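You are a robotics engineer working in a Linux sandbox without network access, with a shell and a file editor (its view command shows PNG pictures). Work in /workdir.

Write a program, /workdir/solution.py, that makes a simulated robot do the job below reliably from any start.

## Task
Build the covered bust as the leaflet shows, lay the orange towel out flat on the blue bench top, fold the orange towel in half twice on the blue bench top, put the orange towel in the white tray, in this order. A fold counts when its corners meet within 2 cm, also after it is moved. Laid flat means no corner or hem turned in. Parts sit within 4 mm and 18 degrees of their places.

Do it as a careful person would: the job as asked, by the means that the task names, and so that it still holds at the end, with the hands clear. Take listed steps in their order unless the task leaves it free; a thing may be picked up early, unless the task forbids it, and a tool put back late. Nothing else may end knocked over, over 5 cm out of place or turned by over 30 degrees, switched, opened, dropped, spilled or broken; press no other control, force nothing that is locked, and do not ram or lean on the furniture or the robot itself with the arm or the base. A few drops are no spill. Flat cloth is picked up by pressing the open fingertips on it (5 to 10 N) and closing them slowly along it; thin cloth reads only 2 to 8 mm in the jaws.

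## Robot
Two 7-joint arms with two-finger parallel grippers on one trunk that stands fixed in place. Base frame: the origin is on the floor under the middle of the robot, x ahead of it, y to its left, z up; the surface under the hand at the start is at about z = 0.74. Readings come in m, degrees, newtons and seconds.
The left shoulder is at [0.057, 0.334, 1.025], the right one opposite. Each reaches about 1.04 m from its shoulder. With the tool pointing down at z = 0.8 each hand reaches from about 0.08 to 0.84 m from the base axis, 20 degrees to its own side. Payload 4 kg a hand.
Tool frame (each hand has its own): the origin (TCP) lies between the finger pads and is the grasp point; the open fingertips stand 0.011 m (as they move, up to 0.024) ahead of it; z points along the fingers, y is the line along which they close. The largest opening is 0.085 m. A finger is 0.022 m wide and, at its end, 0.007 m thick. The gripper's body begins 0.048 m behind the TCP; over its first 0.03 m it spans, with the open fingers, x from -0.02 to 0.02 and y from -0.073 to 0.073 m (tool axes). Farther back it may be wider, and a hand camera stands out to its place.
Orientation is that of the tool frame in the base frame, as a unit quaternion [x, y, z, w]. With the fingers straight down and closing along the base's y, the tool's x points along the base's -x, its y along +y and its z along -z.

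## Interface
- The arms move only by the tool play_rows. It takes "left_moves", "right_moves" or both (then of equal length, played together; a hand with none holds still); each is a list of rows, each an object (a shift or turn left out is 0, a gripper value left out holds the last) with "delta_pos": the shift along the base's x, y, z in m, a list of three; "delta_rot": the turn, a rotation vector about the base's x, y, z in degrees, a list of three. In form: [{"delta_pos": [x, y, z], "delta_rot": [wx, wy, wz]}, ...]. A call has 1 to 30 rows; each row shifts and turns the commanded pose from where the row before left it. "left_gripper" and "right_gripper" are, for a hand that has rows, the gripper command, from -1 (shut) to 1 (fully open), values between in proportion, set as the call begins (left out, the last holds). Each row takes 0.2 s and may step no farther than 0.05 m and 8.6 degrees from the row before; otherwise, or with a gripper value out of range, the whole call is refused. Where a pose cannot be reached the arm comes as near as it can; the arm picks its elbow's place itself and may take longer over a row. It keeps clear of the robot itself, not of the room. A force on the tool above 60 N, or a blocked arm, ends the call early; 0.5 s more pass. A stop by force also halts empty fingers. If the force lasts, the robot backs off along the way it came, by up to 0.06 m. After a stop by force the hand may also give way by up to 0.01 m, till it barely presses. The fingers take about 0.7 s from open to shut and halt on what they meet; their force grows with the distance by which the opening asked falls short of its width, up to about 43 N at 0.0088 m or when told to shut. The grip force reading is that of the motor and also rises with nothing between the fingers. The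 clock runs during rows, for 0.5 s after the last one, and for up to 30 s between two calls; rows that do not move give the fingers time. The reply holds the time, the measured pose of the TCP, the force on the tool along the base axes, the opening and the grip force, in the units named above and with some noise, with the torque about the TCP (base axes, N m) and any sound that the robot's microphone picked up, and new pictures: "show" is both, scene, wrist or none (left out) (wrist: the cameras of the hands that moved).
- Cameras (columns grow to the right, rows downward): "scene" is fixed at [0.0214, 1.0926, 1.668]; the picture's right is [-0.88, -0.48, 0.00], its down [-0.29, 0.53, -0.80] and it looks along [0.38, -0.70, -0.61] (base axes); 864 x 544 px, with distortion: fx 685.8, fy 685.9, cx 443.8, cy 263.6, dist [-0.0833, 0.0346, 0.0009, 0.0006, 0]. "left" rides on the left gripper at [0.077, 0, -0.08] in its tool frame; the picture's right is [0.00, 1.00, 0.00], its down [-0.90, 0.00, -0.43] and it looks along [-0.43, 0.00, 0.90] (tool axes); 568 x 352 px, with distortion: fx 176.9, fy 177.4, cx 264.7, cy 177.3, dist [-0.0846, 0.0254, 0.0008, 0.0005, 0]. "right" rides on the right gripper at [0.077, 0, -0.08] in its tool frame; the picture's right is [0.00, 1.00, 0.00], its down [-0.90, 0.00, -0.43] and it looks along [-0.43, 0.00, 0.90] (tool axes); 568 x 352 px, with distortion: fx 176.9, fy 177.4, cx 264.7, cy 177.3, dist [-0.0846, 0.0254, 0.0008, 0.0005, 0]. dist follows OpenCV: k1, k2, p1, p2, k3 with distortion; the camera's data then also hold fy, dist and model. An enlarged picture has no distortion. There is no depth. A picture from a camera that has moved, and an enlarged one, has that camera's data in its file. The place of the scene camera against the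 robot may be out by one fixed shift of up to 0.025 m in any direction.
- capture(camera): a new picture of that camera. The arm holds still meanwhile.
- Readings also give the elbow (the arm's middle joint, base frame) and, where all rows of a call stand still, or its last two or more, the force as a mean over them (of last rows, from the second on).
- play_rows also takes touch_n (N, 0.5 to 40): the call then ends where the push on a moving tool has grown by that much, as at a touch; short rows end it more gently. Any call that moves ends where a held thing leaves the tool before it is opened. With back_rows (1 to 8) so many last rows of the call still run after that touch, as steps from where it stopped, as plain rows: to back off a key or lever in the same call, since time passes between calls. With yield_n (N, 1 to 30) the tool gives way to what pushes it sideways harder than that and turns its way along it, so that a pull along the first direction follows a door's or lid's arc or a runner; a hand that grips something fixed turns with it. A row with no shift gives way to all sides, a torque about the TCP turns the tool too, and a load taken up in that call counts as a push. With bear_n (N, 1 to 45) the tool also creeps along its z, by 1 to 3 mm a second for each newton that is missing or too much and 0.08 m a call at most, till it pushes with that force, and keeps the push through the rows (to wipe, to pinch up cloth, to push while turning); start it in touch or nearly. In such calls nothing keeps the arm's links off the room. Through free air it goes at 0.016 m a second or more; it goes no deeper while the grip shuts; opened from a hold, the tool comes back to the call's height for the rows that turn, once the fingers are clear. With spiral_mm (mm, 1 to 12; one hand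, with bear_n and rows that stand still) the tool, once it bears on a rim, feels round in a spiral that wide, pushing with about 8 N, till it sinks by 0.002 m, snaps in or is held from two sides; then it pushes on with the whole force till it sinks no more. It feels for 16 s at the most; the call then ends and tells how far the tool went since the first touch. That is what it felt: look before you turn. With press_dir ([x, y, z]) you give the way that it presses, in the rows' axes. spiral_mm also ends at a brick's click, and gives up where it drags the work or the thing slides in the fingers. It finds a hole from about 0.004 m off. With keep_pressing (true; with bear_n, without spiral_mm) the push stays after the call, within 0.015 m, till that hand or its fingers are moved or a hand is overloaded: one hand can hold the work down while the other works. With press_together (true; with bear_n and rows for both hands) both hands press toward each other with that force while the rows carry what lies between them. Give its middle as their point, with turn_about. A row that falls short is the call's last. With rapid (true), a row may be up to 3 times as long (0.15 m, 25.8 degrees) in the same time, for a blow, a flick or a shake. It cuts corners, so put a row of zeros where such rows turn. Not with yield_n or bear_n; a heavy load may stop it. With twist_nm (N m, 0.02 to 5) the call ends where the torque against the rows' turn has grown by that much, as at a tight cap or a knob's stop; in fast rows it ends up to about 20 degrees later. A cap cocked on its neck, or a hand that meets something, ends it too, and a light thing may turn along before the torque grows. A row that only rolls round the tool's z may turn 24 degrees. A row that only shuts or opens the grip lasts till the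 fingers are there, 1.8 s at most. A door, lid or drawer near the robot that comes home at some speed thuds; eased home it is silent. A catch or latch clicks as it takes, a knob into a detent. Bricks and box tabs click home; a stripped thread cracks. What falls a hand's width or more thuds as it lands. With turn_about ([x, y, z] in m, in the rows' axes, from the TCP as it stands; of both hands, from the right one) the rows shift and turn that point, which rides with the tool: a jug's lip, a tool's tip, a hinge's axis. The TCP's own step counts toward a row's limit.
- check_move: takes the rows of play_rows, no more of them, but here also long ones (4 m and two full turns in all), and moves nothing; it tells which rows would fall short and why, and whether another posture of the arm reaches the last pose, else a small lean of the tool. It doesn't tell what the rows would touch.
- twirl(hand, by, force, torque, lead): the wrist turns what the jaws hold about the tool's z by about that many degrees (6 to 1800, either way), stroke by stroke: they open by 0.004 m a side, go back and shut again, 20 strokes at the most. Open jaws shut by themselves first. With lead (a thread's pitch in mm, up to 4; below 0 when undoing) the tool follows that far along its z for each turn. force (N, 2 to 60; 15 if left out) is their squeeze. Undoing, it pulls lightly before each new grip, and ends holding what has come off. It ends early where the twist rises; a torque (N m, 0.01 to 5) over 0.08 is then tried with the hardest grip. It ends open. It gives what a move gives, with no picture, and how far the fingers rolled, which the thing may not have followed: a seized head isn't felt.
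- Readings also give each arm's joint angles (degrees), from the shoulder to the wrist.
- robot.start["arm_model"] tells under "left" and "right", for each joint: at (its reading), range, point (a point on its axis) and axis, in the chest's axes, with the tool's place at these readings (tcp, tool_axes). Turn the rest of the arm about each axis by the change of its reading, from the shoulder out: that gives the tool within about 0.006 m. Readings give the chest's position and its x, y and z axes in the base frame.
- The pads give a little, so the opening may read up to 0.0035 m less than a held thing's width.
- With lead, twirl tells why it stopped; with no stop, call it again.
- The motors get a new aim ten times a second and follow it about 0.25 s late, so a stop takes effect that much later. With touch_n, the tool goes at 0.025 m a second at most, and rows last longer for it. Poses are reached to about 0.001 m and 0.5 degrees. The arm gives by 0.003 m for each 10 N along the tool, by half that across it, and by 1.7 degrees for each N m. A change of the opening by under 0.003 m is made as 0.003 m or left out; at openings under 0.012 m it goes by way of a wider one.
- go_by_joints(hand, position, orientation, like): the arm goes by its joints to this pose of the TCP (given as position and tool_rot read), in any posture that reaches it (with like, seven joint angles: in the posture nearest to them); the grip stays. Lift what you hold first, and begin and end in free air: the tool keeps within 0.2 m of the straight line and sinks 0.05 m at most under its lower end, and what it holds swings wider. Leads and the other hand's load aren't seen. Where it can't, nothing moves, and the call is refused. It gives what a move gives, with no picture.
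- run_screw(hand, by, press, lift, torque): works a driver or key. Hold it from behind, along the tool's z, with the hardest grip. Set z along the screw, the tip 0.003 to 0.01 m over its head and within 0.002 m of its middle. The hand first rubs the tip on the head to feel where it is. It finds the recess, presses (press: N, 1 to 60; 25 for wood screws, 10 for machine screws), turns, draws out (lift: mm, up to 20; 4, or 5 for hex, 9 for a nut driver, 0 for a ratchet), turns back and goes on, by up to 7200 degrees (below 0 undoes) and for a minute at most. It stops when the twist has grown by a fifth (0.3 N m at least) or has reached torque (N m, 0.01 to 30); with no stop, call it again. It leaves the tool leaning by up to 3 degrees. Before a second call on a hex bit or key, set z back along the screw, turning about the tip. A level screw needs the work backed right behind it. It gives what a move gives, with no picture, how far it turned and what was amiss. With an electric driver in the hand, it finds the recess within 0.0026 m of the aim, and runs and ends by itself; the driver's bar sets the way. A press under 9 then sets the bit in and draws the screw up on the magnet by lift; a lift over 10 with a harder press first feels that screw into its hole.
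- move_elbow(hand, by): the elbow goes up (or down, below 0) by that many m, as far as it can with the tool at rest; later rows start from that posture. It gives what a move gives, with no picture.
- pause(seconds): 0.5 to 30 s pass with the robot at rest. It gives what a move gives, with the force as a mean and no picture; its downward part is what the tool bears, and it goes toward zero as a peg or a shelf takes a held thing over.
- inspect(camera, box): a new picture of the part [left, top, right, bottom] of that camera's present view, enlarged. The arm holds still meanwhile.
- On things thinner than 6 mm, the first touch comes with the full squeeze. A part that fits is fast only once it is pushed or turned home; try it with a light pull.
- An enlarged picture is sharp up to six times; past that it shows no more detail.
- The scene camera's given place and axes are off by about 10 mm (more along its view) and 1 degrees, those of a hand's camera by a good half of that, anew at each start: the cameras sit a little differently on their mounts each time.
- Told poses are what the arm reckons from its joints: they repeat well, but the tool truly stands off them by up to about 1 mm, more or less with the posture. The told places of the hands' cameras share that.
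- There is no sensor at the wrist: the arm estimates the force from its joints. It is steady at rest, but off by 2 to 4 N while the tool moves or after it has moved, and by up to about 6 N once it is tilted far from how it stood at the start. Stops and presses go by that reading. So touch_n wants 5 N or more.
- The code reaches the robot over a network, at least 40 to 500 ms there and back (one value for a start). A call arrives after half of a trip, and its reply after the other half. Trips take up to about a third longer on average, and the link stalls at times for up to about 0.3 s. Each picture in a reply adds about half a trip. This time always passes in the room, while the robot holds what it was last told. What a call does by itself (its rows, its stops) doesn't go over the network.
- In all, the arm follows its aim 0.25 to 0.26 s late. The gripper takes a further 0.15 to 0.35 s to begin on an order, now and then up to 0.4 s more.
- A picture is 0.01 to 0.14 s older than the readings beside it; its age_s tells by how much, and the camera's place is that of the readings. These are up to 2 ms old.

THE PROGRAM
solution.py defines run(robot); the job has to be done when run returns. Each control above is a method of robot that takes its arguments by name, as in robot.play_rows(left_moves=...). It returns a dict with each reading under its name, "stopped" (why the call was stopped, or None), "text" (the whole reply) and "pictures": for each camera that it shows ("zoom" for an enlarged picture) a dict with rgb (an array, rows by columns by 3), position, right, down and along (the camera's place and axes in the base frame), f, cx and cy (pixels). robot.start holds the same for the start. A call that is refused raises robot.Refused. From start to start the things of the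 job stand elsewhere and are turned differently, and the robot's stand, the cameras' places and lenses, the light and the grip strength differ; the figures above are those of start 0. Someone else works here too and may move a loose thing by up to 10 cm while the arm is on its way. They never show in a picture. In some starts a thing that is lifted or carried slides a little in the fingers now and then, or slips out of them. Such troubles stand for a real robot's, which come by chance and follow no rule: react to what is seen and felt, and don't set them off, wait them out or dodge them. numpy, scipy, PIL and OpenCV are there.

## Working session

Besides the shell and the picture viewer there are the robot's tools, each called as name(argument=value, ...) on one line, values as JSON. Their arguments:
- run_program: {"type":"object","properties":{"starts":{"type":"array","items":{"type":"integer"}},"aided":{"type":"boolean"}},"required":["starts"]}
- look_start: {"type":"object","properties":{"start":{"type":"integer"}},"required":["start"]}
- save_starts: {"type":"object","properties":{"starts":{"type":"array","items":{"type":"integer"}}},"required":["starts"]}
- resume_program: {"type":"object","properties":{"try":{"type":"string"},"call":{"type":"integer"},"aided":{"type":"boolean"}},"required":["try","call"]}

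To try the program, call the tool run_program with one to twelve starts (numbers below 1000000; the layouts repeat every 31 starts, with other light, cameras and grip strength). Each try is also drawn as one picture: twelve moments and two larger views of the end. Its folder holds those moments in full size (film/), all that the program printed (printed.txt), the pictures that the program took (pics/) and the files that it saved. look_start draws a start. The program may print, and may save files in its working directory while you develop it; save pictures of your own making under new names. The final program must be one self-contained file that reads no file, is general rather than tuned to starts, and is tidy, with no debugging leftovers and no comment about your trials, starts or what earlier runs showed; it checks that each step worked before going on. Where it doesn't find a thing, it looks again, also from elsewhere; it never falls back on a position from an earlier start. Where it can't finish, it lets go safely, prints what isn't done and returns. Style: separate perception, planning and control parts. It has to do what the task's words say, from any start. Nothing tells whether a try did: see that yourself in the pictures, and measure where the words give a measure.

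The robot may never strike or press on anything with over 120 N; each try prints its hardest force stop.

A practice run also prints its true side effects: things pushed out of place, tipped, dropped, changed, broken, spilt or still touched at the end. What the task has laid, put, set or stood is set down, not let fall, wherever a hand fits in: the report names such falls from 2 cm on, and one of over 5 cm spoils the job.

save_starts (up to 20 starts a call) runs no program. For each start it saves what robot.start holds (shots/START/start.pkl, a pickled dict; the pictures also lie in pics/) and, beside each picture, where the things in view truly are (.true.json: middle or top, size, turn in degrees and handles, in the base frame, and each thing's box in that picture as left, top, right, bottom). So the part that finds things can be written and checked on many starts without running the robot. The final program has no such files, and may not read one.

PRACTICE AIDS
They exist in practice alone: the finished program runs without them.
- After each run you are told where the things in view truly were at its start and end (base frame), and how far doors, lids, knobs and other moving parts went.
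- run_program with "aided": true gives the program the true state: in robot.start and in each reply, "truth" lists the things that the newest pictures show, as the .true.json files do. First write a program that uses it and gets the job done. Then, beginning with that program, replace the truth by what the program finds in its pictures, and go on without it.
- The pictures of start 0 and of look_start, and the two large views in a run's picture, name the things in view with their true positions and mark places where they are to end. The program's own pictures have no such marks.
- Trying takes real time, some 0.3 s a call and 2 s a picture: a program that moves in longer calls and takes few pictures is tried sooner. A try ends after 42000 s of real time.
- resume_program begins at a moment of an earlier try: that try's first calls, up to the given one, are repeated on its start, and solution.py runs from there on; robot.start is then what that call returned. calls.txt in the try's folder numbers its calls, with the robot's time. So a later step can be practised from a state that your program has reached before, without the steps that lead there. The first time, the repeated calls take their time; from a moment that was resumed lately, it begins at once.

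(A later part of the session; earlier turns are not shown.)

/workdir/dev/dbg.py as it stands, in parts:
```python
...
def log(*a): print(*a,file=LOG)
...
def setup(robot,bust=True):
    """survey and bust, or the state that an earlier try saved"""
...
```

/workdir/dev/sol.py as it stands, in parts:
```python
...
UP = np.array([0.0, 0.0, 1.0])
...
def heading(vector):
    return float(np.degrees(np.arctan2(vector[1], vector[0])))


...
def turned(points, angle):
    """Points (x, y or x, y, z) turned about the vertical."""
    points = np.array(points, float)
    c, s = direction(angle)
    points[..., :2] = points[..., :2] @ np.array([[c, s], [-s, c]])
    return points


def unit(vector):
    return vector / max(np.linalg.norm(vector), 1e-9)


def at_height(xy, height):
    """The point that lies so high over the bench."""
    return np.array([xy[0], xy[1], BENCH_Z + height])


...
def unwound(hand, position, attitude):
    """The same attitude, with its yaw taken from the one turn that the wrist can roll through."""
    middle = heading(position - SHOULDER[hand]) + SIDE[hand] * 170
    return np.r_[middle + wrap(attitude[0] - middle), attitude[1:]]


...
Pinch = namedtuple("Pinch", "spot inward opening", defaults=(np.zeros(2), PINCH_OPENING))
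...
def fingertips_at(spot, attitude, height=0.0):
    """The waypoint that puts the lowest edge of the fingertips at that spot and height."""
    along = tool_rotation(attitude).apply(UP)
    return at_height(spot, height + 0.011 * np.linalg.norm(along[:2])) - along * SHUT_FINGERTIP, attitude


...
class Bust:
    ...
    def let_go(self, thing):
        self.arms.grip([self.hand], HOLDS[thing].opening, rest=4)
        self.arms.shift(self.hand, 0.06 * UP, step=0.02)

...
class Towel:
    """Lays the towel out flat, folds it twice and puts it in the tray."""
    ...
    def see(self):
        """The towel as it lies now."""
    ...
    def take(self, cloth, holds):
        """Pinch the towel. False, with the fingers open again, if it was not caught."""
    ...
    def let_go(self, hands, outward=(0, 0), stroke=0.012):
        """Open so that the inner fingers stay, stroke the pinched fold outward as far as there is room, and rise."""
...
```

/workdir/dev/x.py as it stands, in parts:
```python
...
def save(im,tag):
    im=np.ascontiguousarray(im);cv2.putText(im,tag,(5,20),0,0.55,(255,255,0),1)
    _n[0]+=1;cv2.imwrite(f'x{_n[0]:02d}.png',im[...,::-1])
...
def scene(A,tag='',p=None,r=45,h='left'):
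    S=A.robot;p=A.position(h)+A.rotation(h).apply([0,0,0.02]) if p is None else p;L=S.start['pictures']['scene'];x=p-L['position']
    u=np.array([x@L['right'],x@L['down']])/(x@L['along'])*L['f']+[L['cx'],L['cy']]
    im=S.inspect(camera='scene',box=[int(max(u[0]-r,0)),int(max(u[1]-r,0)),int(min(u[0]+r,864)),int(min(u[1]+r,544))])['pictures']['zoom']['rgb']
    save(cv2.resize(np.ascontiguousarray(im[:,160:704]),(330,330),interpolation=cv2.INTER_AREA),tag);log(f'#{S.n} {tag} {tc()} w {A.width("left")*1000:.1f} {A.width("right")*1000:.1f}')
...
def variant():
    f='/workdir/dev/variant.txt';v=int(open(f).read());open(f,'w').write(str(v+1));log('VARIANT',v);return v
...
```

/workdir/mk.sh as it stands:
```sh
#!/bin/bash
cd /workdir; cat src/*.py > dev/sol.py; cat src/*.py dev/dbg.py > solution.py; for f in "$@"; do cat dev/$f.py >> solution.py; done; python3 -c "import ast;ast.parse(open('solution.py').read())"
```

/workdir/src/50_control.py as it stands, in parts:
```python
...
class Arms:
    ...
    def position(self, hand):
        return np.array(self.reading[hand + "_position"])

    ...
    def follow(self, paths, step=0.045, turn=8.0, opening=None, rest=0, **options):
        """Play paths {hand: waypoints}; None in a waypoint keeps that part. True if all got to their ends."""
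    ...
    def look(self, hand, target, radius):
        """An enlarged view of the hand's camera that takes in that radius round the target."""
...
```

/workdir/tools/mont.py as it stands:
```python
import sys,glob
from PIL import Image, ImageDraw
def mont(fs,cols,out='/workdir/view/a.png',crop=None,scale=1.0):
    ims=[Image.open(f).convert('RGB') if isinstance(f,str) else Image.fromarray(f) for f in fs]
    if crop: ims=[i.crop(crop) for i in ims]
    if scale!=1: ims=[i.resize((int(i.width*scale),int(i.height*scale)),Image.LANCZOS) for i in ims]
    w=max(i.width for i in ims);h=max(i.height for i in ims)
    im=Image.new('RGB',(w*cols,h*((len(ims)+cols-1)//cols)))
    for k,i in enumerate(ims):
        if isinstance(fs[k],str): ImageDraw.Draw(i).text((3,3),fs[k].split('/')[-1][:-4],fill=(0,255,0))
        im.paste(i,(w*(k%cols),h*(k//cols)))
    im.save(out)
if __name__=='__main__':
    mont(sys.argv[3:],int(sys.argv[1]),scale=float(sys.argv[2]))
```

```bash
cd /workdir && cat > tools/f2.py <<'E'
import sys,re,glob,numpy as np
for f in sorted(sum([glob.glob(f'/workdir/runs/{r}_start*/log.txt') for r in sys.argv[1:]],[])):
    L=open(f).read().split('\n')
    for i,l in enumerate(L):
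        if 'FOLD 2' in l or 'FOLD 3' in l:
            get=lambda l:np.array(eval(re.search(r'\[\[.*?\]\]',l)[0]))
            b=[x for x in L[:i] if 'VIEW' in x][-1];j=next(k for k in range(i,len(L)) if 'VIEW' in L[k]);a=L[j]
            w=re.findall(r'\), ([\d.]+)\)',''.join(L[i:j]));B,A=get(b),get(a)
            if not w: continue
            o=np.lexsort((B[:,2],-np.sign(B[:,1]-B[:,1].mean())));B,A=B[o],A[o]
            print(f.split('/')[3][9:],b.split()[0],re.search(r'VIEW(\d+)',b)[1],'w',*w,'L',(B[1]-B[0]).tolist(),'R',(B[3]-B[2]).tolist(),'->',(A-np.r_[np.median(A,0)[:2].astype(int),0]).tolist(),(re.search(r'SPREAD \d+',a) or [''])[0][6:])
E
python3 tools/f2.py 057 | sed 's/, /,/g'
```

```text
0 #368 10 w 3.3 2.3 L [-2,3,2] R [-2,7,1] -> [[-16,-62,1],[19,22,1],[-16,-22,1],[16,28,1]] 
0 #603 26 w 4.3 5.0 L [-5,4,3] R [-8,8,0] -> [[-3,-4,1],[2,2,1],[-1,-1,2],[13,5,3]]  18
11 #268 9 w 4.5 6.7 L [2,-5,11] R [-8,0,1] -> [[-2,0,2],[2,-1,1],[-4,-1,7],[4,11,5]]  15
11 #451 19 w 9.1 3.2 L [3,0,4] R [-4,6,4] -> [[-5,-7,1],[5,-2,1],[-4,1,1],[5,5,8]]  17
13 #269 10 w 3.5 3.5 L [-2,-5,2] R [25,-5,1] -> [[1,-1,1],[24,16,1],[0,2,2],[0,-6,4]]  33
13 #467 22 w 10.2 3.5 L [-1,0,6] R [13,9,11] -> [[-5,-2,3],[10,6,1],[-4,3,4],[5,-2,15]]  17
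14 #267 10 w 4.4 5.5 L [-5,-2,1] R [-2,1,7] -> [[2,-2,2],[10,5,1],[-6,-2,3],[-1,1,10]]  18
15 #200 5 w 4.8 4.4 L [-2,3,3] R [-2,5,4] -> [[-3,-10,1],[6,1,1],[-4,-2,3],[3,2,9]]  16
16 #405 17 w 3.2 4.3 L [-3,-7,5] R [6,4,0] -> [[-9,-5,3],[7,5,3],[9,10,1],[-6,-17,9]]  32
16 #685 35 w 4.1 2.9 L [2,4,6] R [0,11,11] -> [[-3,-8,4],[4,-1,1],[-4,1,3],[13,6,14]]  23
17 #300 12 w 10.9 3.6 L [-1,7,1] R [-8,7,2] -> [[-11,-31,1],[11,20,1],[-15,-20,5],[14,28,3]]  64
17 #440 21 w 11.6 3.6 L [0,10,1] R [6,-8,1] -> [[-9,-27,2],[9,20,2],[21,31,2],[-13,-20,5]]  65
17 #858 46 w 4.1 4.4 L [9,11,1] R [4,-12,4] -> [[-1,-13,3],[-20,-30,1],[10,13,1],[1,13,2]]  52
7 #242 4 w 4.3 3.6 L [-4,-8,10] R [-2,-5,2] -> [[-16,2,1],[2,16,1],[-1,-22,4],[4,-2,6]]  38
7 #887 53 w 10.8 6.5 L [-2,-2,0] R [-9,-19,10] -> [[-32,1,1],[1,15,15],[15,-16,13],[0,0,24]]  51
8 #722 34 w 5.3 2.1 L [-3,1,9] R [-2,10,1] -> [[-3,-12,4],[3,-7,1],[-4,7,3],[10,9,1]]  25
8 #840 40 w 10.5 3.6 L [24,-1,0] R [2,7,2] -> [[-11,-10,1],[11,10,11],[-12,-15,1],[24,50,1]]  74
8 #996 50 w 4.4 4.4 L [-2,-2,2] R [3,8,12] -> [[-2,-1,1],[8,6,1],[-2,2,2],[3,-3,16]]  18
```

```bash
cd /workdir; cat > dev/e11.py <<'E'
def single(T,c,inset,tilt,opening=0.05,bias=0.004):
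    A=T.arms;h='right';site=T.site;q,_=c.quadrilateral
    along=unit(q[0]+q[3]-q[1]-q[2]);across=turned(along,-90);spot=q[2:].mean(0)-inset*across-bias*along
    yaw=unwound(h,at_height(spot,0),np.r_[heading(across)+180,0,0])[0];swing=-90-heading(across)
    T.take(c,{h:(Pinch(spot,opening=opening),fingertips_at(spot,np.r_[yaw,0,0]))});scene(A,'pinched',r=110,p=A.position(h))
    W=lambda p,z,sh,t:fingertips_at(np.array(p),np.r_[yaw+sh*swing,-t*turned(across,sh*swing)],z)
    H=0.22+0.04*(tilt>0)
    A.follow({h:[W(spot,0.1,0,0.5*tilt),W(spot,H,0,tilt)]},step=0.02,rest=2);scene(A,'up',r=90,p=A.position(h)-0.1*UP)
    y=site.middle-(0.068-inset)*(tilt==0);f=site.front
    log(A.follow({h:[W(spot,H,0.5,tilt),W(spot,H,1,tilt),W([f-0.045,y],H,1,tilt),W([f-0.045,y],0.06,1,tilt)]},step=0.02,turn=6,rest=2));scene(A,'edge',r=90,p=A.position(h)-0.1*UP)
    log(A.follow({h:[W([f+0.02,y],0.035,1,tilt),W([f+H-0.03,y],0.025,1,tilt),W([f+H,y],0.012,1,tilt)]},step=0.015));scene(A,'laid',r=90,p=A.position(h)-[0.08,0,0])
    T.let_go([h],(1,0))
def run(robot):
    S,A,P=setup(robot);T=Towel(P);T.folds=1;v=variant()
    c=T.see()
    single(T,c,*[(0.045,0),(0.068,0),(0.014,30)][v%3])
    T.folds=2;T.near=np.array([T.site.front+0.13,T.site.middle]);T.see();save(cv2.resize(A.look('right' if T.near[1]<0 else 'left',at_height(T.near,0),0.13).rgb[:,108:460],(330,330)),'end')
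E
cat > tools/last.sh <<'E'
#!/bin/bash
# last.sh N COLS SCALE : logs and pictures of the last N runs
cd /workdir; ds=$(ls -d runs/* | tail -$1)
for d in $ds; do grep -v " [lr] \[\[\|^state\|site\|^True" $d/log.txt | sed 's/| w .*//; s/array//g; s/, /,/g; s/  */ /g; s/area.*misfit/misfit/' | cut -c1-170; done
[ -n "$2" ] && python3 tools/mont.py $2 $3 $(for d in $ds; do ls $d/x*.png; done)
E
chmod +x tools/last.sh; echo 0 > dev/variant.txt; ./mk.sh x e11
```

```text
(no output)
```

resume_program(try="057_start17", call=300, aided=true)

```text
start 17: the program ran to its end; ended at 600 s after 28 calls; force stops 0; side effects: none; picture: runs/058_start17/film.png
truly, at the start (base frame, m): walnut plinth middle [0.442, 0.34, 0.761], turned 124.0 degrees; grey bust neck middle [0.585, 0.153, 0.772], turned 114.0 degrees; grey bust head middle [0.374, 0.125, 0.773], turned 159.0 degrees; clear dust cover middle [0.581, 0.453, 0.825], turned 15.0 degrees; orange towel middle [0.523, -0.063, 0.761], its own corners [[0.492, -0.03, 0.741], [0.595, 0.031, 0.756], [0.571, -0.064, 0.764], [0.447, -0.184, 0.741]], 28% lying open; blue bench top top [0.67, 0.0, 0.74], turned -90.0 degrees; white tray top [0.51, -0.37, 0.744], turned -90.0 degrees; bust stand middle [0.615, 0.29, 0.757], turned -90.0 degrees; white tray middle [0.51, -0.37, 0.755], turned -90.0 degrees; leaflet middle [0.794, -0.105, 0.873], turned -90.0 degrees
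truly, at the end (base frame, m): walnut plinth middle [0.616, 0.268, 0.781], turned 89.0 degrees; grey bust neck middle [0.616, 0.273, 0.814], turned -92.0 degrees; grey bust head middle [0.616, 0.299, 0.863], turned -90.0 degrees; clear dust cover middle [0.617, 0.289, 0.839], turned 13.0 degrees; orange towel middle [0.46, -0.036, 0.744], its own corners [[0.369, 0.024, 0.743], [0.363, 0.01, 0.742], [0.359, 0.009, 0.747], [0.363, 0.014, 0.75]], 27% lying open; blue bench top top [0.67, 0.0, 0.74], turned -90.0 degrees; white tray top [0.51, -0.37, 0.744], turned -90.0 degrees; bust stand middle [0.615, 0.29, 0.757], turned -90.0 degrees
```

resume_program(try="057_start17", call=300, aided=true)

```text
start 17: the program ran to its end; ended at 599 s after 28 calls; force stops 0; side effects: none; picture: runs/059_start17/film.png
truly, at the start (base frame, m): walnut plinth middle [0.442, 0.34, 0.761], turned 124.0 degrees; grey bust neck middle [0.585, 0.153, 0.772], turned 114.0 degrees; grey bust head middle [0.374, 0.125, 0.773], turned 159.0 degrees; clear dust cover middle [0.581, 0.453, 0.825], turned 15.0 degrees; orange towel middle [0.523, -0.063, 0.761], its own corners [[0.492, -0.03, 0.741], [0.595, 0.031, 0.756], [0.571, -0.064, 0.764], [0.447, -0.184, 0.741]], 28% lying open; blue bench top top [0.67, 0.0, 0.74], turned -90.0 degrees; white tray top [0.51, -0.37, 0.744], turned -90.0 degrees; bust stand middle [0.615, 0.29, 0.757], turned -90.0 degrees; white tray middle [0.51, -0.37, 0.755], turned -90.0 degrees; leaflet middle [0.794, -0.105, 0.873], turned -90.0 degrees
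truly, at the end (base frame, m): walnut plinth middle [0.616, 0.268, 0.781], turned 89.0 degrees; grey bust neck middle [0.616, 0.273, 0.814], turned -92.0 degrees; grey bust head middle [0.616, 0.299, 0.863], turned -90.0 degrees; clear dust cover middle [0.617, 0.289, 0.839], turned 13.0 degrees; orange towel middle [0.46, -0.031, 0.745], its own corners [[0.379, 0.04, 0.742], [0.357, 0.001, 0.741], [0.356, 0.017, 0.745], [0.371, 0.033, 0.744]], 28% lying open; blue bench top top [0.67, 0.0, 0.74], turned -90.0 degrees; white tray top [0.51, -0.37, 0.744], turned -90.0 degrees; bust stand middle [0.615, 0.29, 0.757], turned -90.0 degrees
```

resume_program(try="057_start17", call=300, aided=true)

```text
start 17: the program ran to its end; ended at 600 s after 29 calls; force stops 0; side effects: none; picture: runs/060_start17/film.png
truly, at the start (base frame, m): walnut plinth middle [0.442, 0.34, 0.761], turned 124.0 degrees; grey bust neck middle [0.585, 0.153, 0.772], turned 114.0 degrees; grey bust head middle [0.374, 0.125, 0.773], turned 159.0 degrees; clear dust cover middle [0.581, 0.453, 0.825], turned 15.0 degrees; orange towel middle [0.523, -0.063, 0.761], its own corners [[0.492, -0.03, 0.741], [0.595, 0.031, 0.756], [0.571, -0.064, 0.764], [0.447, -0.184, 0.741]], 28% lying open; blue bench top top [0.67, 0.0, 0.74], turned -90.0 degrees; white tray top [0.51, -0.37, 0.744], turned -90.0 degrees; bust stand middle [0.615, 0.29, 0.757], turned -90.0 degrees; white tray middle [0.51, -0.37, 0.755], turned -90.0 degrees; leaflet middle [0.794, -0.105, 0.873], turned -90.0 degrees
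truly, at the end (base frame, m): walnut plinth middle [0.616, 0.268, 0.781], turned 89.0 degrees; grey bust neck middle [0.616, 0.273, 0.814], turned -92.0 degrees; grey bust head middle [0.616, 0.299, 0.863], turned -90.0 degrees; clear dust cover middle [0.617, 0.289, 0.839], turned 13.0 degrees; orange towel middle [0.523, -0.012, 0.76], its own corners [[0.471, 0.008, 0.742], [0.482, 0.001, 0.741], [0.473, -0.032, 0.741], [0.468, -0.051, 0.741]], 16% lying open; blue bench top top [0.67, 0.0, 0.74], turned -90.0 degrees; white tray top [0.51, -0.37, 0.744], turned -90.0 degrees; bust stand middle [0.615, 0.29, 0.757], turned -90.0 degrees
```

```bash
cd /workdir; tools/last.sh 3 5 0.75
```

```text
VARIANT 0
#6 t556 VIEW1 [[369,160,2],[370,153,1],[376,-222,5],[368,-215,7]] open 0.52 top 13 PAIRS 11 misfit 5 sides [136. 377.6 136. 373.2]
#15 t575 pinched [('right',([-180., 0., 0.]),5.3)] 
#16 pinched [[377,145,2],[378,138,1],[382,-209,5],[375,-202,7]] open 0.47 top 27 w 85.2 5.3
#18 up [[397,-35,38],[399,-33,34],[399,-49,32],[391,-53,39]] open 0.07 top 231 w 85.2 5.3
#21 edge [[267,4,-120],[270,2,-125],[254,1,-127],[248,10,-120]] open 0.07 top 73 w 85.2 4.8
#23 laid [[366,24,3],[360,10,2],[356,10,7],[360,14,9]] open 0.25 top 26 w 85.2 4.8
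#27 t600 VIEW2 [[369,24,3],[363,10,2],[359,9,7],[363,14,10]] open 0.27 top 23 SPREAD 18 misfit 9 sides [190.8 144.7 184.5 133.7]
VARIANT 1
#6 t556 VIEW1 [[369,160,2],[370,153,1],[376,-222,5],[368,-215,7]] open 0.52 top 13 PAIRS 11 misfit 5 sides [136. 378.2 136. 372.8]
#15 t574 pinched [('right',([-180., 0., 0.]),3.2)] 
#16 pinched [[375,145,2],[377,139,1],[382,-208,5],[374,-201,7]] open 0.46 top 32 w 85.2 3.2
#18 up [[385,-26,41],[423,-37,28],[405,-53,30],[392,-53,42]] open 0.09 top 235 w 85.2 3.2
#21 edge [[271,19,-117],[269,-30,-137],[266,-10,-136],[266,19,-116]] open 0.07 top 76 w 85.2 2.7
#23 laid [[376,41,1],[353,1,1],[352,18,5],[367,34,4]] open 0.26 top 29 w 85.2 3.2
#27 t599 VIEW2 [[379,40,2],[357,1,1],[356,17,5],[371,33,4]] open 0.28 top 25 SPREAD 45 misfit 18 sides [203.4 146. 183. 130.1]
VARIANT 2
#6 t556 VIEW1 [[369,160,2],[370,153,1],[376,-222,5],[368,-215,7]] open 0.52 top 13 PAIRS 11 misfit 5 sides [136. 378.2 136. 372.8]
#15 t574 pinched [('right',([-180., 0., 0.]),5.6)] 
#16 pinched [[381,145,2],[382,139,1],[389,-210,5],[383,-203,7]] open 0.47 top 28 w 85.2 5.6
#18 up [[420,-58,79],[423,-52,76],[446,-62,71],[456,-75,76]] open 0.09 top 280 w 85.2 5.3
False
#21 edge [[406,-65,3],[413,-55,2],[445,-66,1],[459,-79,1]] open 0.12 top 98 w 85.2 5.3
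#24 laid [[469,9,3],[480,2,1],[469,-31,1],[462,-49,2]] open 0.14 top 59 w 85.2 5.3
#28 t599 VIEW2 [[471,8,2],[482,1,1],[473,-32,1],[468,-51,1]] open 0.16 top 58 SPREAD 59 misfit 74 sides [204.2 118.7 83.6 177.6]
```

View /workdir/view/a.png

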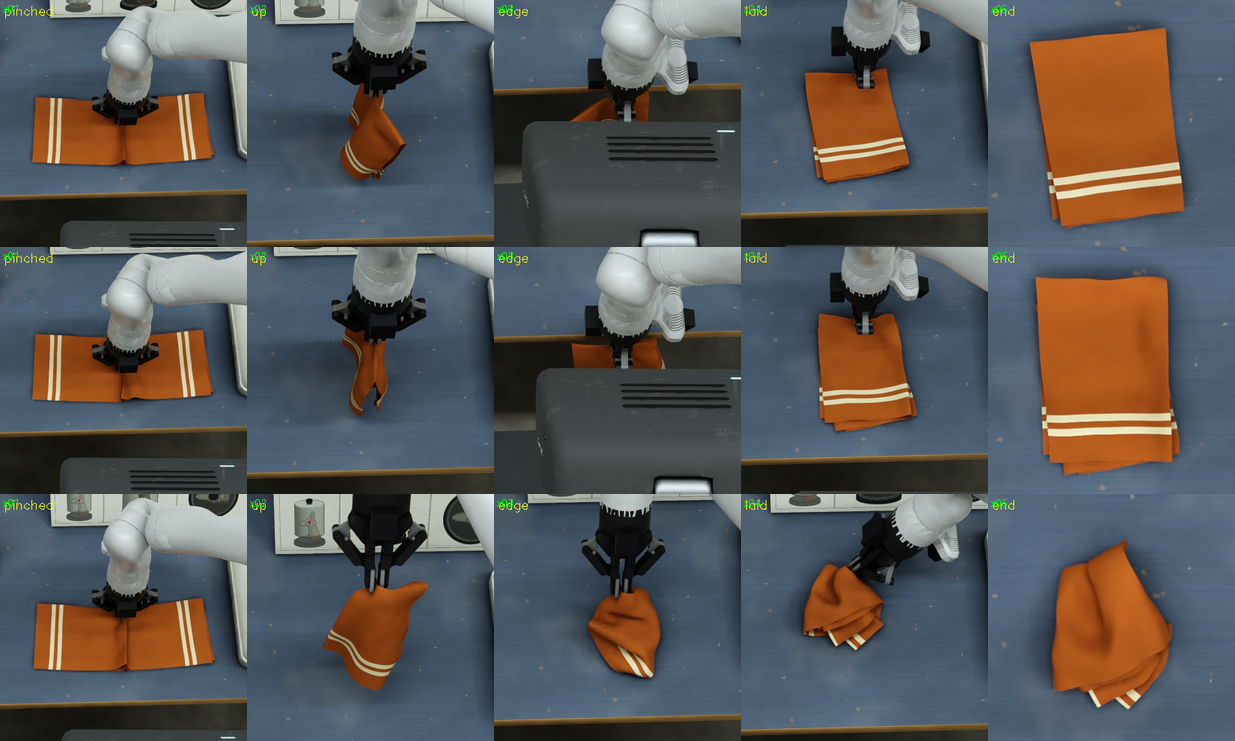

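```bash
cd /workdir; ls; wc -l src/*; ls runs | tail -20; cat mk.sh; cat tools/final.py
```

```text
dev
mk.sh
pics
runs
shots
solution.py
src
start0
tools
view
    71 src/00_head.py
   142 src/10_camera.py
   217 src/20_things.py
   102 src/25_bench.py
   141 src/30_cloth.py
   228 src/40_plan.py
   323 src/45_cloth_plan.py
   168 src/50_control.py
    72 src/55_work.py
   248 src/60_bust.py
   260 src/70_towel.py
    26 src/80_run.py
  1998 total
050_start12
051_start9
052_start10
053_start1
054_start1
055_start1
056_start1
057_start0
057_start11
057_start13
057_start14
057_start15
057_start16
057_start17
057_start3
057_start7
057_start8
058_start17
059_start17
060_start17
#!/bin/bash
cd /workdir; cat src/*.py > dev/sol.py; cat src/*.py dev/dbg.py > solution.py; for f in "$@"; do cat dev/$f.py >> solution.py; done; python3 -c "import ast;ast.parse(open('solution.py').read())"
"""src -> solution.py with all debug statements stripped"""
import ast,glob
s=''.join(open(f).read() for f in sorted(glob.glob('/workdir/src/*.py')));L=s.split('\n');drop=set()
isdbg=lambda n:isinstance(n,ast.Expr) and isinstance(n.value,ast.Call) and getattr(n.value.func,'id','').startswith('debug')
for n in ast.walk(ast.parse(s)):
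    if isdbg(n) or isinstance(n,ast.If) and all(map(isdbg,n.body)) and not n.orelse: drop|=set(range(n.lineno-1,n.end_lineno))
s='\n'.join(l for i,l in enumerate(L) if i not in drop).rstrip()+'\n';ast.parse(s);assert 'debug' not in s and 'TRUTH' not in s
open('/workdir/solution.py','w').write(s);print(len(s.split('\n')),'lines')
```

```bash
cd /workdir; cat src/70_towel.py src/80_run.py
```

```text
# ======================================================================================
# Job: the towel
# ======================================================================================


class Towel:
    """Lays the towel out flat, folds it twice and puts it in the tray."""

    def __init__(self, place):
        self.place, self.arms = place, place.arms
        self.site = find_site(place.plan, place.obstacles())
        self.near = np.array([self.site.front + 0.22, self.site.middle])
        self.folds, self.crease_side, self.poor_lays = 0, None, 0
        self.held_side, self.dragged, self.ironed = None, set(), set()
        debug(f'site {self.site[:2]}')

    def fold_and_stow(self):
        """Look, and make the move that the towel is ready for. Where a fold has gone wrong, it is laid out anew."""
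        for _ in range(60):
            cloth = self.see()
            if self.folds == 2 and cloth.lies_quartered():
                debug('QUARTERED')
                if self.place.plan.tray_holds(cloth.outline):
                    return
                self.stow(cloth)
            elif self.folds >= 1 and cloth.lies_halved() and self.fold(cloth, second_fold(cloth, self.site)):
                self.folds = 2
            elif cloth.lies_flat() and self.fold(cloth, first_fold(cloth, self.site)):
                self.folds = 1
            else:
                self.spread(cloth)
        raise Trouble("the towel did not come to lie as it should")

    def view_from_above(self, spot, distance=0.45):
        """A view straight down on the spot, with the other hand out of the way."""
        arms, target = self.arms, at_height(spot, 0)
        hand = "left" if spot[1] > 0 else "right"
        outward = unit((target - SHOULDER[hand])[:2])
        goals = [viewpoint(target, np.r_[SIDE[hand] * 180, [10, 0] + lean * outward], distance, 10) for lean in range(0, 45, 5)]
        goal = {**HOME, hand: next((goal for goal in goals if reachable(hand, *goal)), goals[-1])}
        arms.follow({each: [leaned_to_reach(each, np.r_[arms.position(each)[:2], max(arms.position(each)[2], 1.0)],
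                                            arms.attitude(each)), goal[each]] for each in SIDE}, opening=FULL_OPENING, rest=1)
        return arms.look(hand, target, 0.48 * distance)

    def see(self):
        """The towel as it lies now."""
        height = 0.002 * 2 ** self.folds + 0.004 * self.place.plan.tray_holds(self.near)
        for distance in (0.45, 0.45, 0.55, 0.45):
            view = self.view_from_above(self.near, distance)
            cloth = Cloth(view, self.near, height)
            debug_view(view, cloth)
            if cloth.area > 0.006:
                self.near = (cloth.outline.min(axis=0) + cloth.outline.max(axis=0)) / 2
                if cloth.whole:
                    return cloth
            else:
                self.place.survey(SURVEY[:3])
                if self.place.plan.towel.any():
                    self.near = np.median(self.place.plan.grid.spots(self.place.plan.towel), axis=0)
        if cloth.area <= 0.006:
            raise Trouble("the towel was not found")
        return cloth

    def holding(self, hands):
        return all(0.0008 < self.arms.width(hand) < 0.02 for hand in hands)

    def come_down(self, cloth, holds):
        """Bring the open fingers to the cloth. False, with the hands still clear, if it has been moved meanwhile."""
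        arms, paths = self.arms, approaches(holds)
        hand, (pinch, _) = next(iter(holds.items()))
        for idle in SIDE.keys() - holds.keys():
            arms.go(idle, *HOME[idle])
        if not arms.follow({hand: path[:2] for hand, path in paths.items()}, opening=pinch.opening, rest=1):
            debug('hover short')
            arms.go_home()
            return False
        if not cloth.still_at(arms.look(hand, at_height(pinch.spot, 0), 0.06), pinch.spot):
            debug('towel moved')
            return False
        return arms.follow({hand: path[2:] for hand, path in paths.items()}, step=0.014)

    def take(self, cloth, holds):
        """Pinch the towel. False, with the fingers open again, if it was not caught."""
        arms = self.arms
        if not self.come_down(cloth, holds):
            return False
        arms.pinch({hand: pinch for hand, (pinch, _) in holds.items()})
        debug(f'pinched {[(hand, holds[hand][1][1], round(1000 * arms.width(hand), 1)) for hand in holds]}')
        if all(arms.width(hand) > 0.0014 for hand in holds):
            return True
        self.let_go(holds)
        return False

    def let_go(self, hands, outward=(0, 0), stroke=0.012):
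        """Open so that the inner fingers stay, stroke the pinched fold outward as far as there is room, and rise."""
        arms, opening, outward = self.arms, 0.024, np.array(outward)
        starts = {hand: arms.waypoint(hand) for hand in hands}
        stroke = next((length for length in np.arange(stroke, 0, -0.004) if all(
            clearance(shifted(start, length * outward), hand_balls(opening), self.site.columns) > 0.005 for start in starts.values())), 0)
        arms.follow({hand: [shifted(start, min(opening / 2, stroke) * outward)] for hand, start in starts.items()},
                    step=0.008, opening=opening, rest=2)
        arms.follow({hand: [raised(shifted(start, stroke * outward), by) for by in (0, 0.06)] for hand, start in starts.items()},
                    step=0.009)

    def laid_anew(self, near, held_side=None):
        self.near, self.held_side, self.dragged, self.ironed = near, held_side, set(), set()

    def trail(self, hand, middle):
        """Hang the towel from the hand and lay it across the bench. The other hand goes out of the way first."""
        arms = self.arms
        for idle in SIDE.keys() - {hand}:
            arms.follow({idle: [raised(arms.waypoint(idle), 0.06), HOME[idle]]}, opening=PINCH_OPENING)
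        done = arms.follow({hand: trailing_path(hand, arms.waypoint(hand), middle, self.site)}, step=0.022, turn=6)
        debug(f'trailed {hand} {done} {arms.width(hand)}')
        self.laid_anew(arms.position(hand)[:2] - [0, SIDE[hand] * 0.2 * done])
        self.let_go([hand], (0, SIDE[hand]), STROKE)

    def give_up_hold(self):
        """Lay down whatever the hands still hold."""
        holder = max(SIDE, key=lambda hand: self.holding([hand]))
        debug(f'give up {[self.arms.width(hand) for hand in SIDE]}')
        if self.holding([holder]):
            self.trail(holder, self.arms.position(holder)[:2])

    def stretch(self):
        """Draw the hands apart until the cloth between them is taut. Returns the span just short of that."""
        arms, step = self.arms, 0.008
        arms.grip(SIDE, 0, rest=3)
        slack = arms.tension()
        while self.holding(SIDE):
            span = np.linalg.norm(arms.position("left") - arms.position("right"))
            if span > 1.04 * TOWEL_LENGTH or arms.tension() - slack > 5:
                debug(f'stretched {span:.3f}')
                return span - step
            arms.follow({hand: [shifted(arms.waypoint(hand), [0, side * step / 2])] for hand, side in SIDE.items()}, rest=2)
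        return np.inf

    def lay(self, span, inward, short):
        """Lay the sheet that hangs between the hands, with its long side across the bench."""
        arms, site = self.arms, self.site
        paths, outward, held_side = forward_paths(site, span, arms.yaw), (1, 0), 2
        for sideways, way in sideways_paths(site, span, arms.yaw, inward) if short and span < 0.8 * TOWEL_LENGTH else ():
            if arms.can_follow(sideways):
                paths, outward, held_side = sideways, (0, way), 2 + way
                break
        done = arms.follow(paths, step=0.022, turn=6)
        debug(f'laid inward {inward} outward {outward} {done}')
        if done:
            self.let_go(SIDE, outward, STROKE)
            self.laid_anew(np.array([site.front + 0.18, site.middle]), held_side)
        return done

    def lay_by_hem(self, cloth, pinches, short):
        """Take the towel at both ends of a hem and lay it. False if the arms cannot do that."""
        arms = self.arms
        for holds, paths in islice(two_hand_holds(pinches, self.site), 20):
            if arms.can_follow({hand: path[::3] + paths[hand] for hand, path in approaches(holds).items()}):
                break
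        else:
            return False
        if self.take(cloth, holds):
            span = self.stretch() if arms.follow(paths, step=0.025, turn=6) else np.inf
            pinch, (_, attitude) = holds["left"]
            if not (span < TOWEL_LENGTH and self.lay(span, turned(pinch.inward, arms.yaw["left"] - attitude[0]), short)):
                self.give_up_hold()
        return True

    def lay_by_corner(self, cloth):
        """Hang the towel from one hand and lay it, so that its corners come to show."""
        for holds in one_hand_holds(cloth, self.site)[:12]:
            if self.arms.can_follow(approaches(holds)):
                if self.take(cloth, holds):
                    self.trail(*holds, cloth.middle)
                return

    def smooth(self, cloth):
        """Drag the open towel so that a hem or corner that lies under it rolls out. False if no such drag is left."""
        side, drags = smoothing_drag(cloth, self.site, self.held_side, self.dragged) or (None, None)
        if side is None or len(self.dragged) >= 3:
            return False
        holds = {hand: (Pinch(start[0][:2], opening=0.012), start) for hand, (start, _) in drags.items()}
        if self.come_down(cloth, holds):
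            self.arms.drag({hand: shift for hand, (_, shift) in drags.items()}, 0.012)
            self.arms.follow({hand: [raised(self.arms.waypoint(hand), 0.05)] for hand in drags}, step=0.02)
            self.dragged.add(side)
            debug(f'dragged from side {side} {[1000 * shift for _, shift in drags.values()]}')
        return True

    def iron(self, cloth):
        """Stroke a corner that is turned up outward, with the other hand holding the towel. False if none is left."""
        arms = self.arms
        for corner in np.argsort(-cloth.corner_gaps):
            plan = corner_stroke(cloth, self.site, corner)
            if cloth.corner_gaps[corner] > 0.006 and corner not in self.ironed and plan is not None:
                holder, hold, stroker, path = plan
                if self.come_down(cloth, {hand: (Pinch(start[0][:2], opening=0), start) for hand, start in ((holder, hold), (stroker, path[1]))}):
                    arms.hold_down(holder)
                    ok = arms.follow({stroker: path[1:]}, step=0.012)
                    arms.shift(holder, 0.05 * UP, step=0.02)
                    self.ironed.add(corner)
                    debug(f'ironed {corner} {ok} {1000 * cloth.corner_gaps}')
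                return True
        return False

    def spread(self, cloth):
        """One move toward a flat towel: tidy it if it lies open, else lay it by a hem whose ends show, or by a corner."""
        remedies = (self.iron, self.smooth) if self.dragged else (self.smooth, self.iron)
        if cloth.lies_open() and any(remedy(cloth) for remedy in remedies):
            return
        self.poor_lays = 0 if cloth.lies_open() else self.poor_lays + 1
        pairs = [pair for pair in (long_side_pinches if cloth.lies_open() else hem_pinches)(cloth)
                 if pair[0] > 0.15 and all(on_the_bench(pinch, self.site) for pinch in pair[1])]
        pairs.sort(key=lambda pair: 0.5 * (pair[1][0].spot[0] + pair[1][1].spot[0]) - pair[0])
        debug(f'pairs {[(round(float(odds), 2), np.round(1000 * np.r_[p[0].spot, p[1].spot]).astype(int).tolist(), int(s)) for odds, p, s in pairs[:2]]}')
        if self.poor_lays > 3 or self.folds == 2 or not any(self.lay_by_hem(cloth, *pair[1:]) for pair in pairs):
            self.lay_by_corner(cloth)
            self.poor_lays = 0
        self.folds = 0

    def fold(self, cloth, fold):
        """One try at that fold. False if the towel lies where the hands cannot make it."""
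        arms = self.arms
        if not workable({hand: path[2:] for hand, path in approaches(fold.holds).items()}, self.site, FOLD_OPENING):
            debug('fold not workable')
            return False
        debug(f'FOLD {self.folds + 1}')
        if self.take(cloth, fold.holds):
            if arms.follow(fold.hoist, step=0.02, turn=6, rest=2) and arms.follow(fold.lay, step=0.015):
                self.let_go(SIDE, (1, 0))
                self.laid_anew(np.array([self.site.front + 0.13, self.site.middle]))
                self.crease_side = direction(0)
            else:
                self.give_up_hold()
        return True

    def stow(self, cloth):
        """One try at drawing the folded towel into the tray by its crease."""
        arms = self.arms
        self.find_tray()
        holds, path = stowing(cloth, self.crease_side, self.place.plan.tray, self.site)
        if self.come_down(cloth, holds):
            for opening in (0.04, 0.02, 0):
                arms.grip(holds, opening, rest=2)
            debug(f'regrasp {arms.width("right")}')
            if self.holding(holds):
                arms.follow(path, step=0.015)
                self.crease_side = direction(arms.yaw["right"] + 90)
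                self.near = arms.position("right")[:2] - 0.08 * self.crease_side
            self.let_go(holds, self.crease_side)

    def find_tray(self):
        plan = self.place.plan
        if plan.tray is None or not plan.find_tray([self.view_from_above(plan.tray[:2])], 0.03):
            debug('tray not seen')
            self.place.survey()
        if self.place.plan.tray is None:
            raise Trouble("the tray was not found")
        debug(f'tray {self.place.plan.tray * [1000, 1000, 1]} {TRUTH["white tray"]["centre"]}')
        self.site = self.site._replace(columns=self.place.obstacles())

# ======================================================================================
# Job: the whole of it
# ======================================================================================


def run(robot):
    arms = Arms(robot)
    place = Workplace(arms)
    bust = Bust(place)
    to_do = ["build the covered bust", "lay the towel flat, fold it twice and put it in the tray"]
    try:
        place.survey()
        bust.build()
        to_do.pop(0)
        arms.go_home()
        Towel(place).fold_and_stow()
        to_do.pop(0)
        arms.go_home()
        if not bust.covered():
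            to_do.append("keep the bust covered")
            raise Trouble("the cover no longer shows on the stand")
        print("The covered bust is built, and the folded towel lies in the tray.")
    except (Trouble, robot.Refused) as trouble:
        print(f"Not done: {'; '.join(to_do)} ({trouble}).")
        arms.set_down()
    arms.go_home()
```

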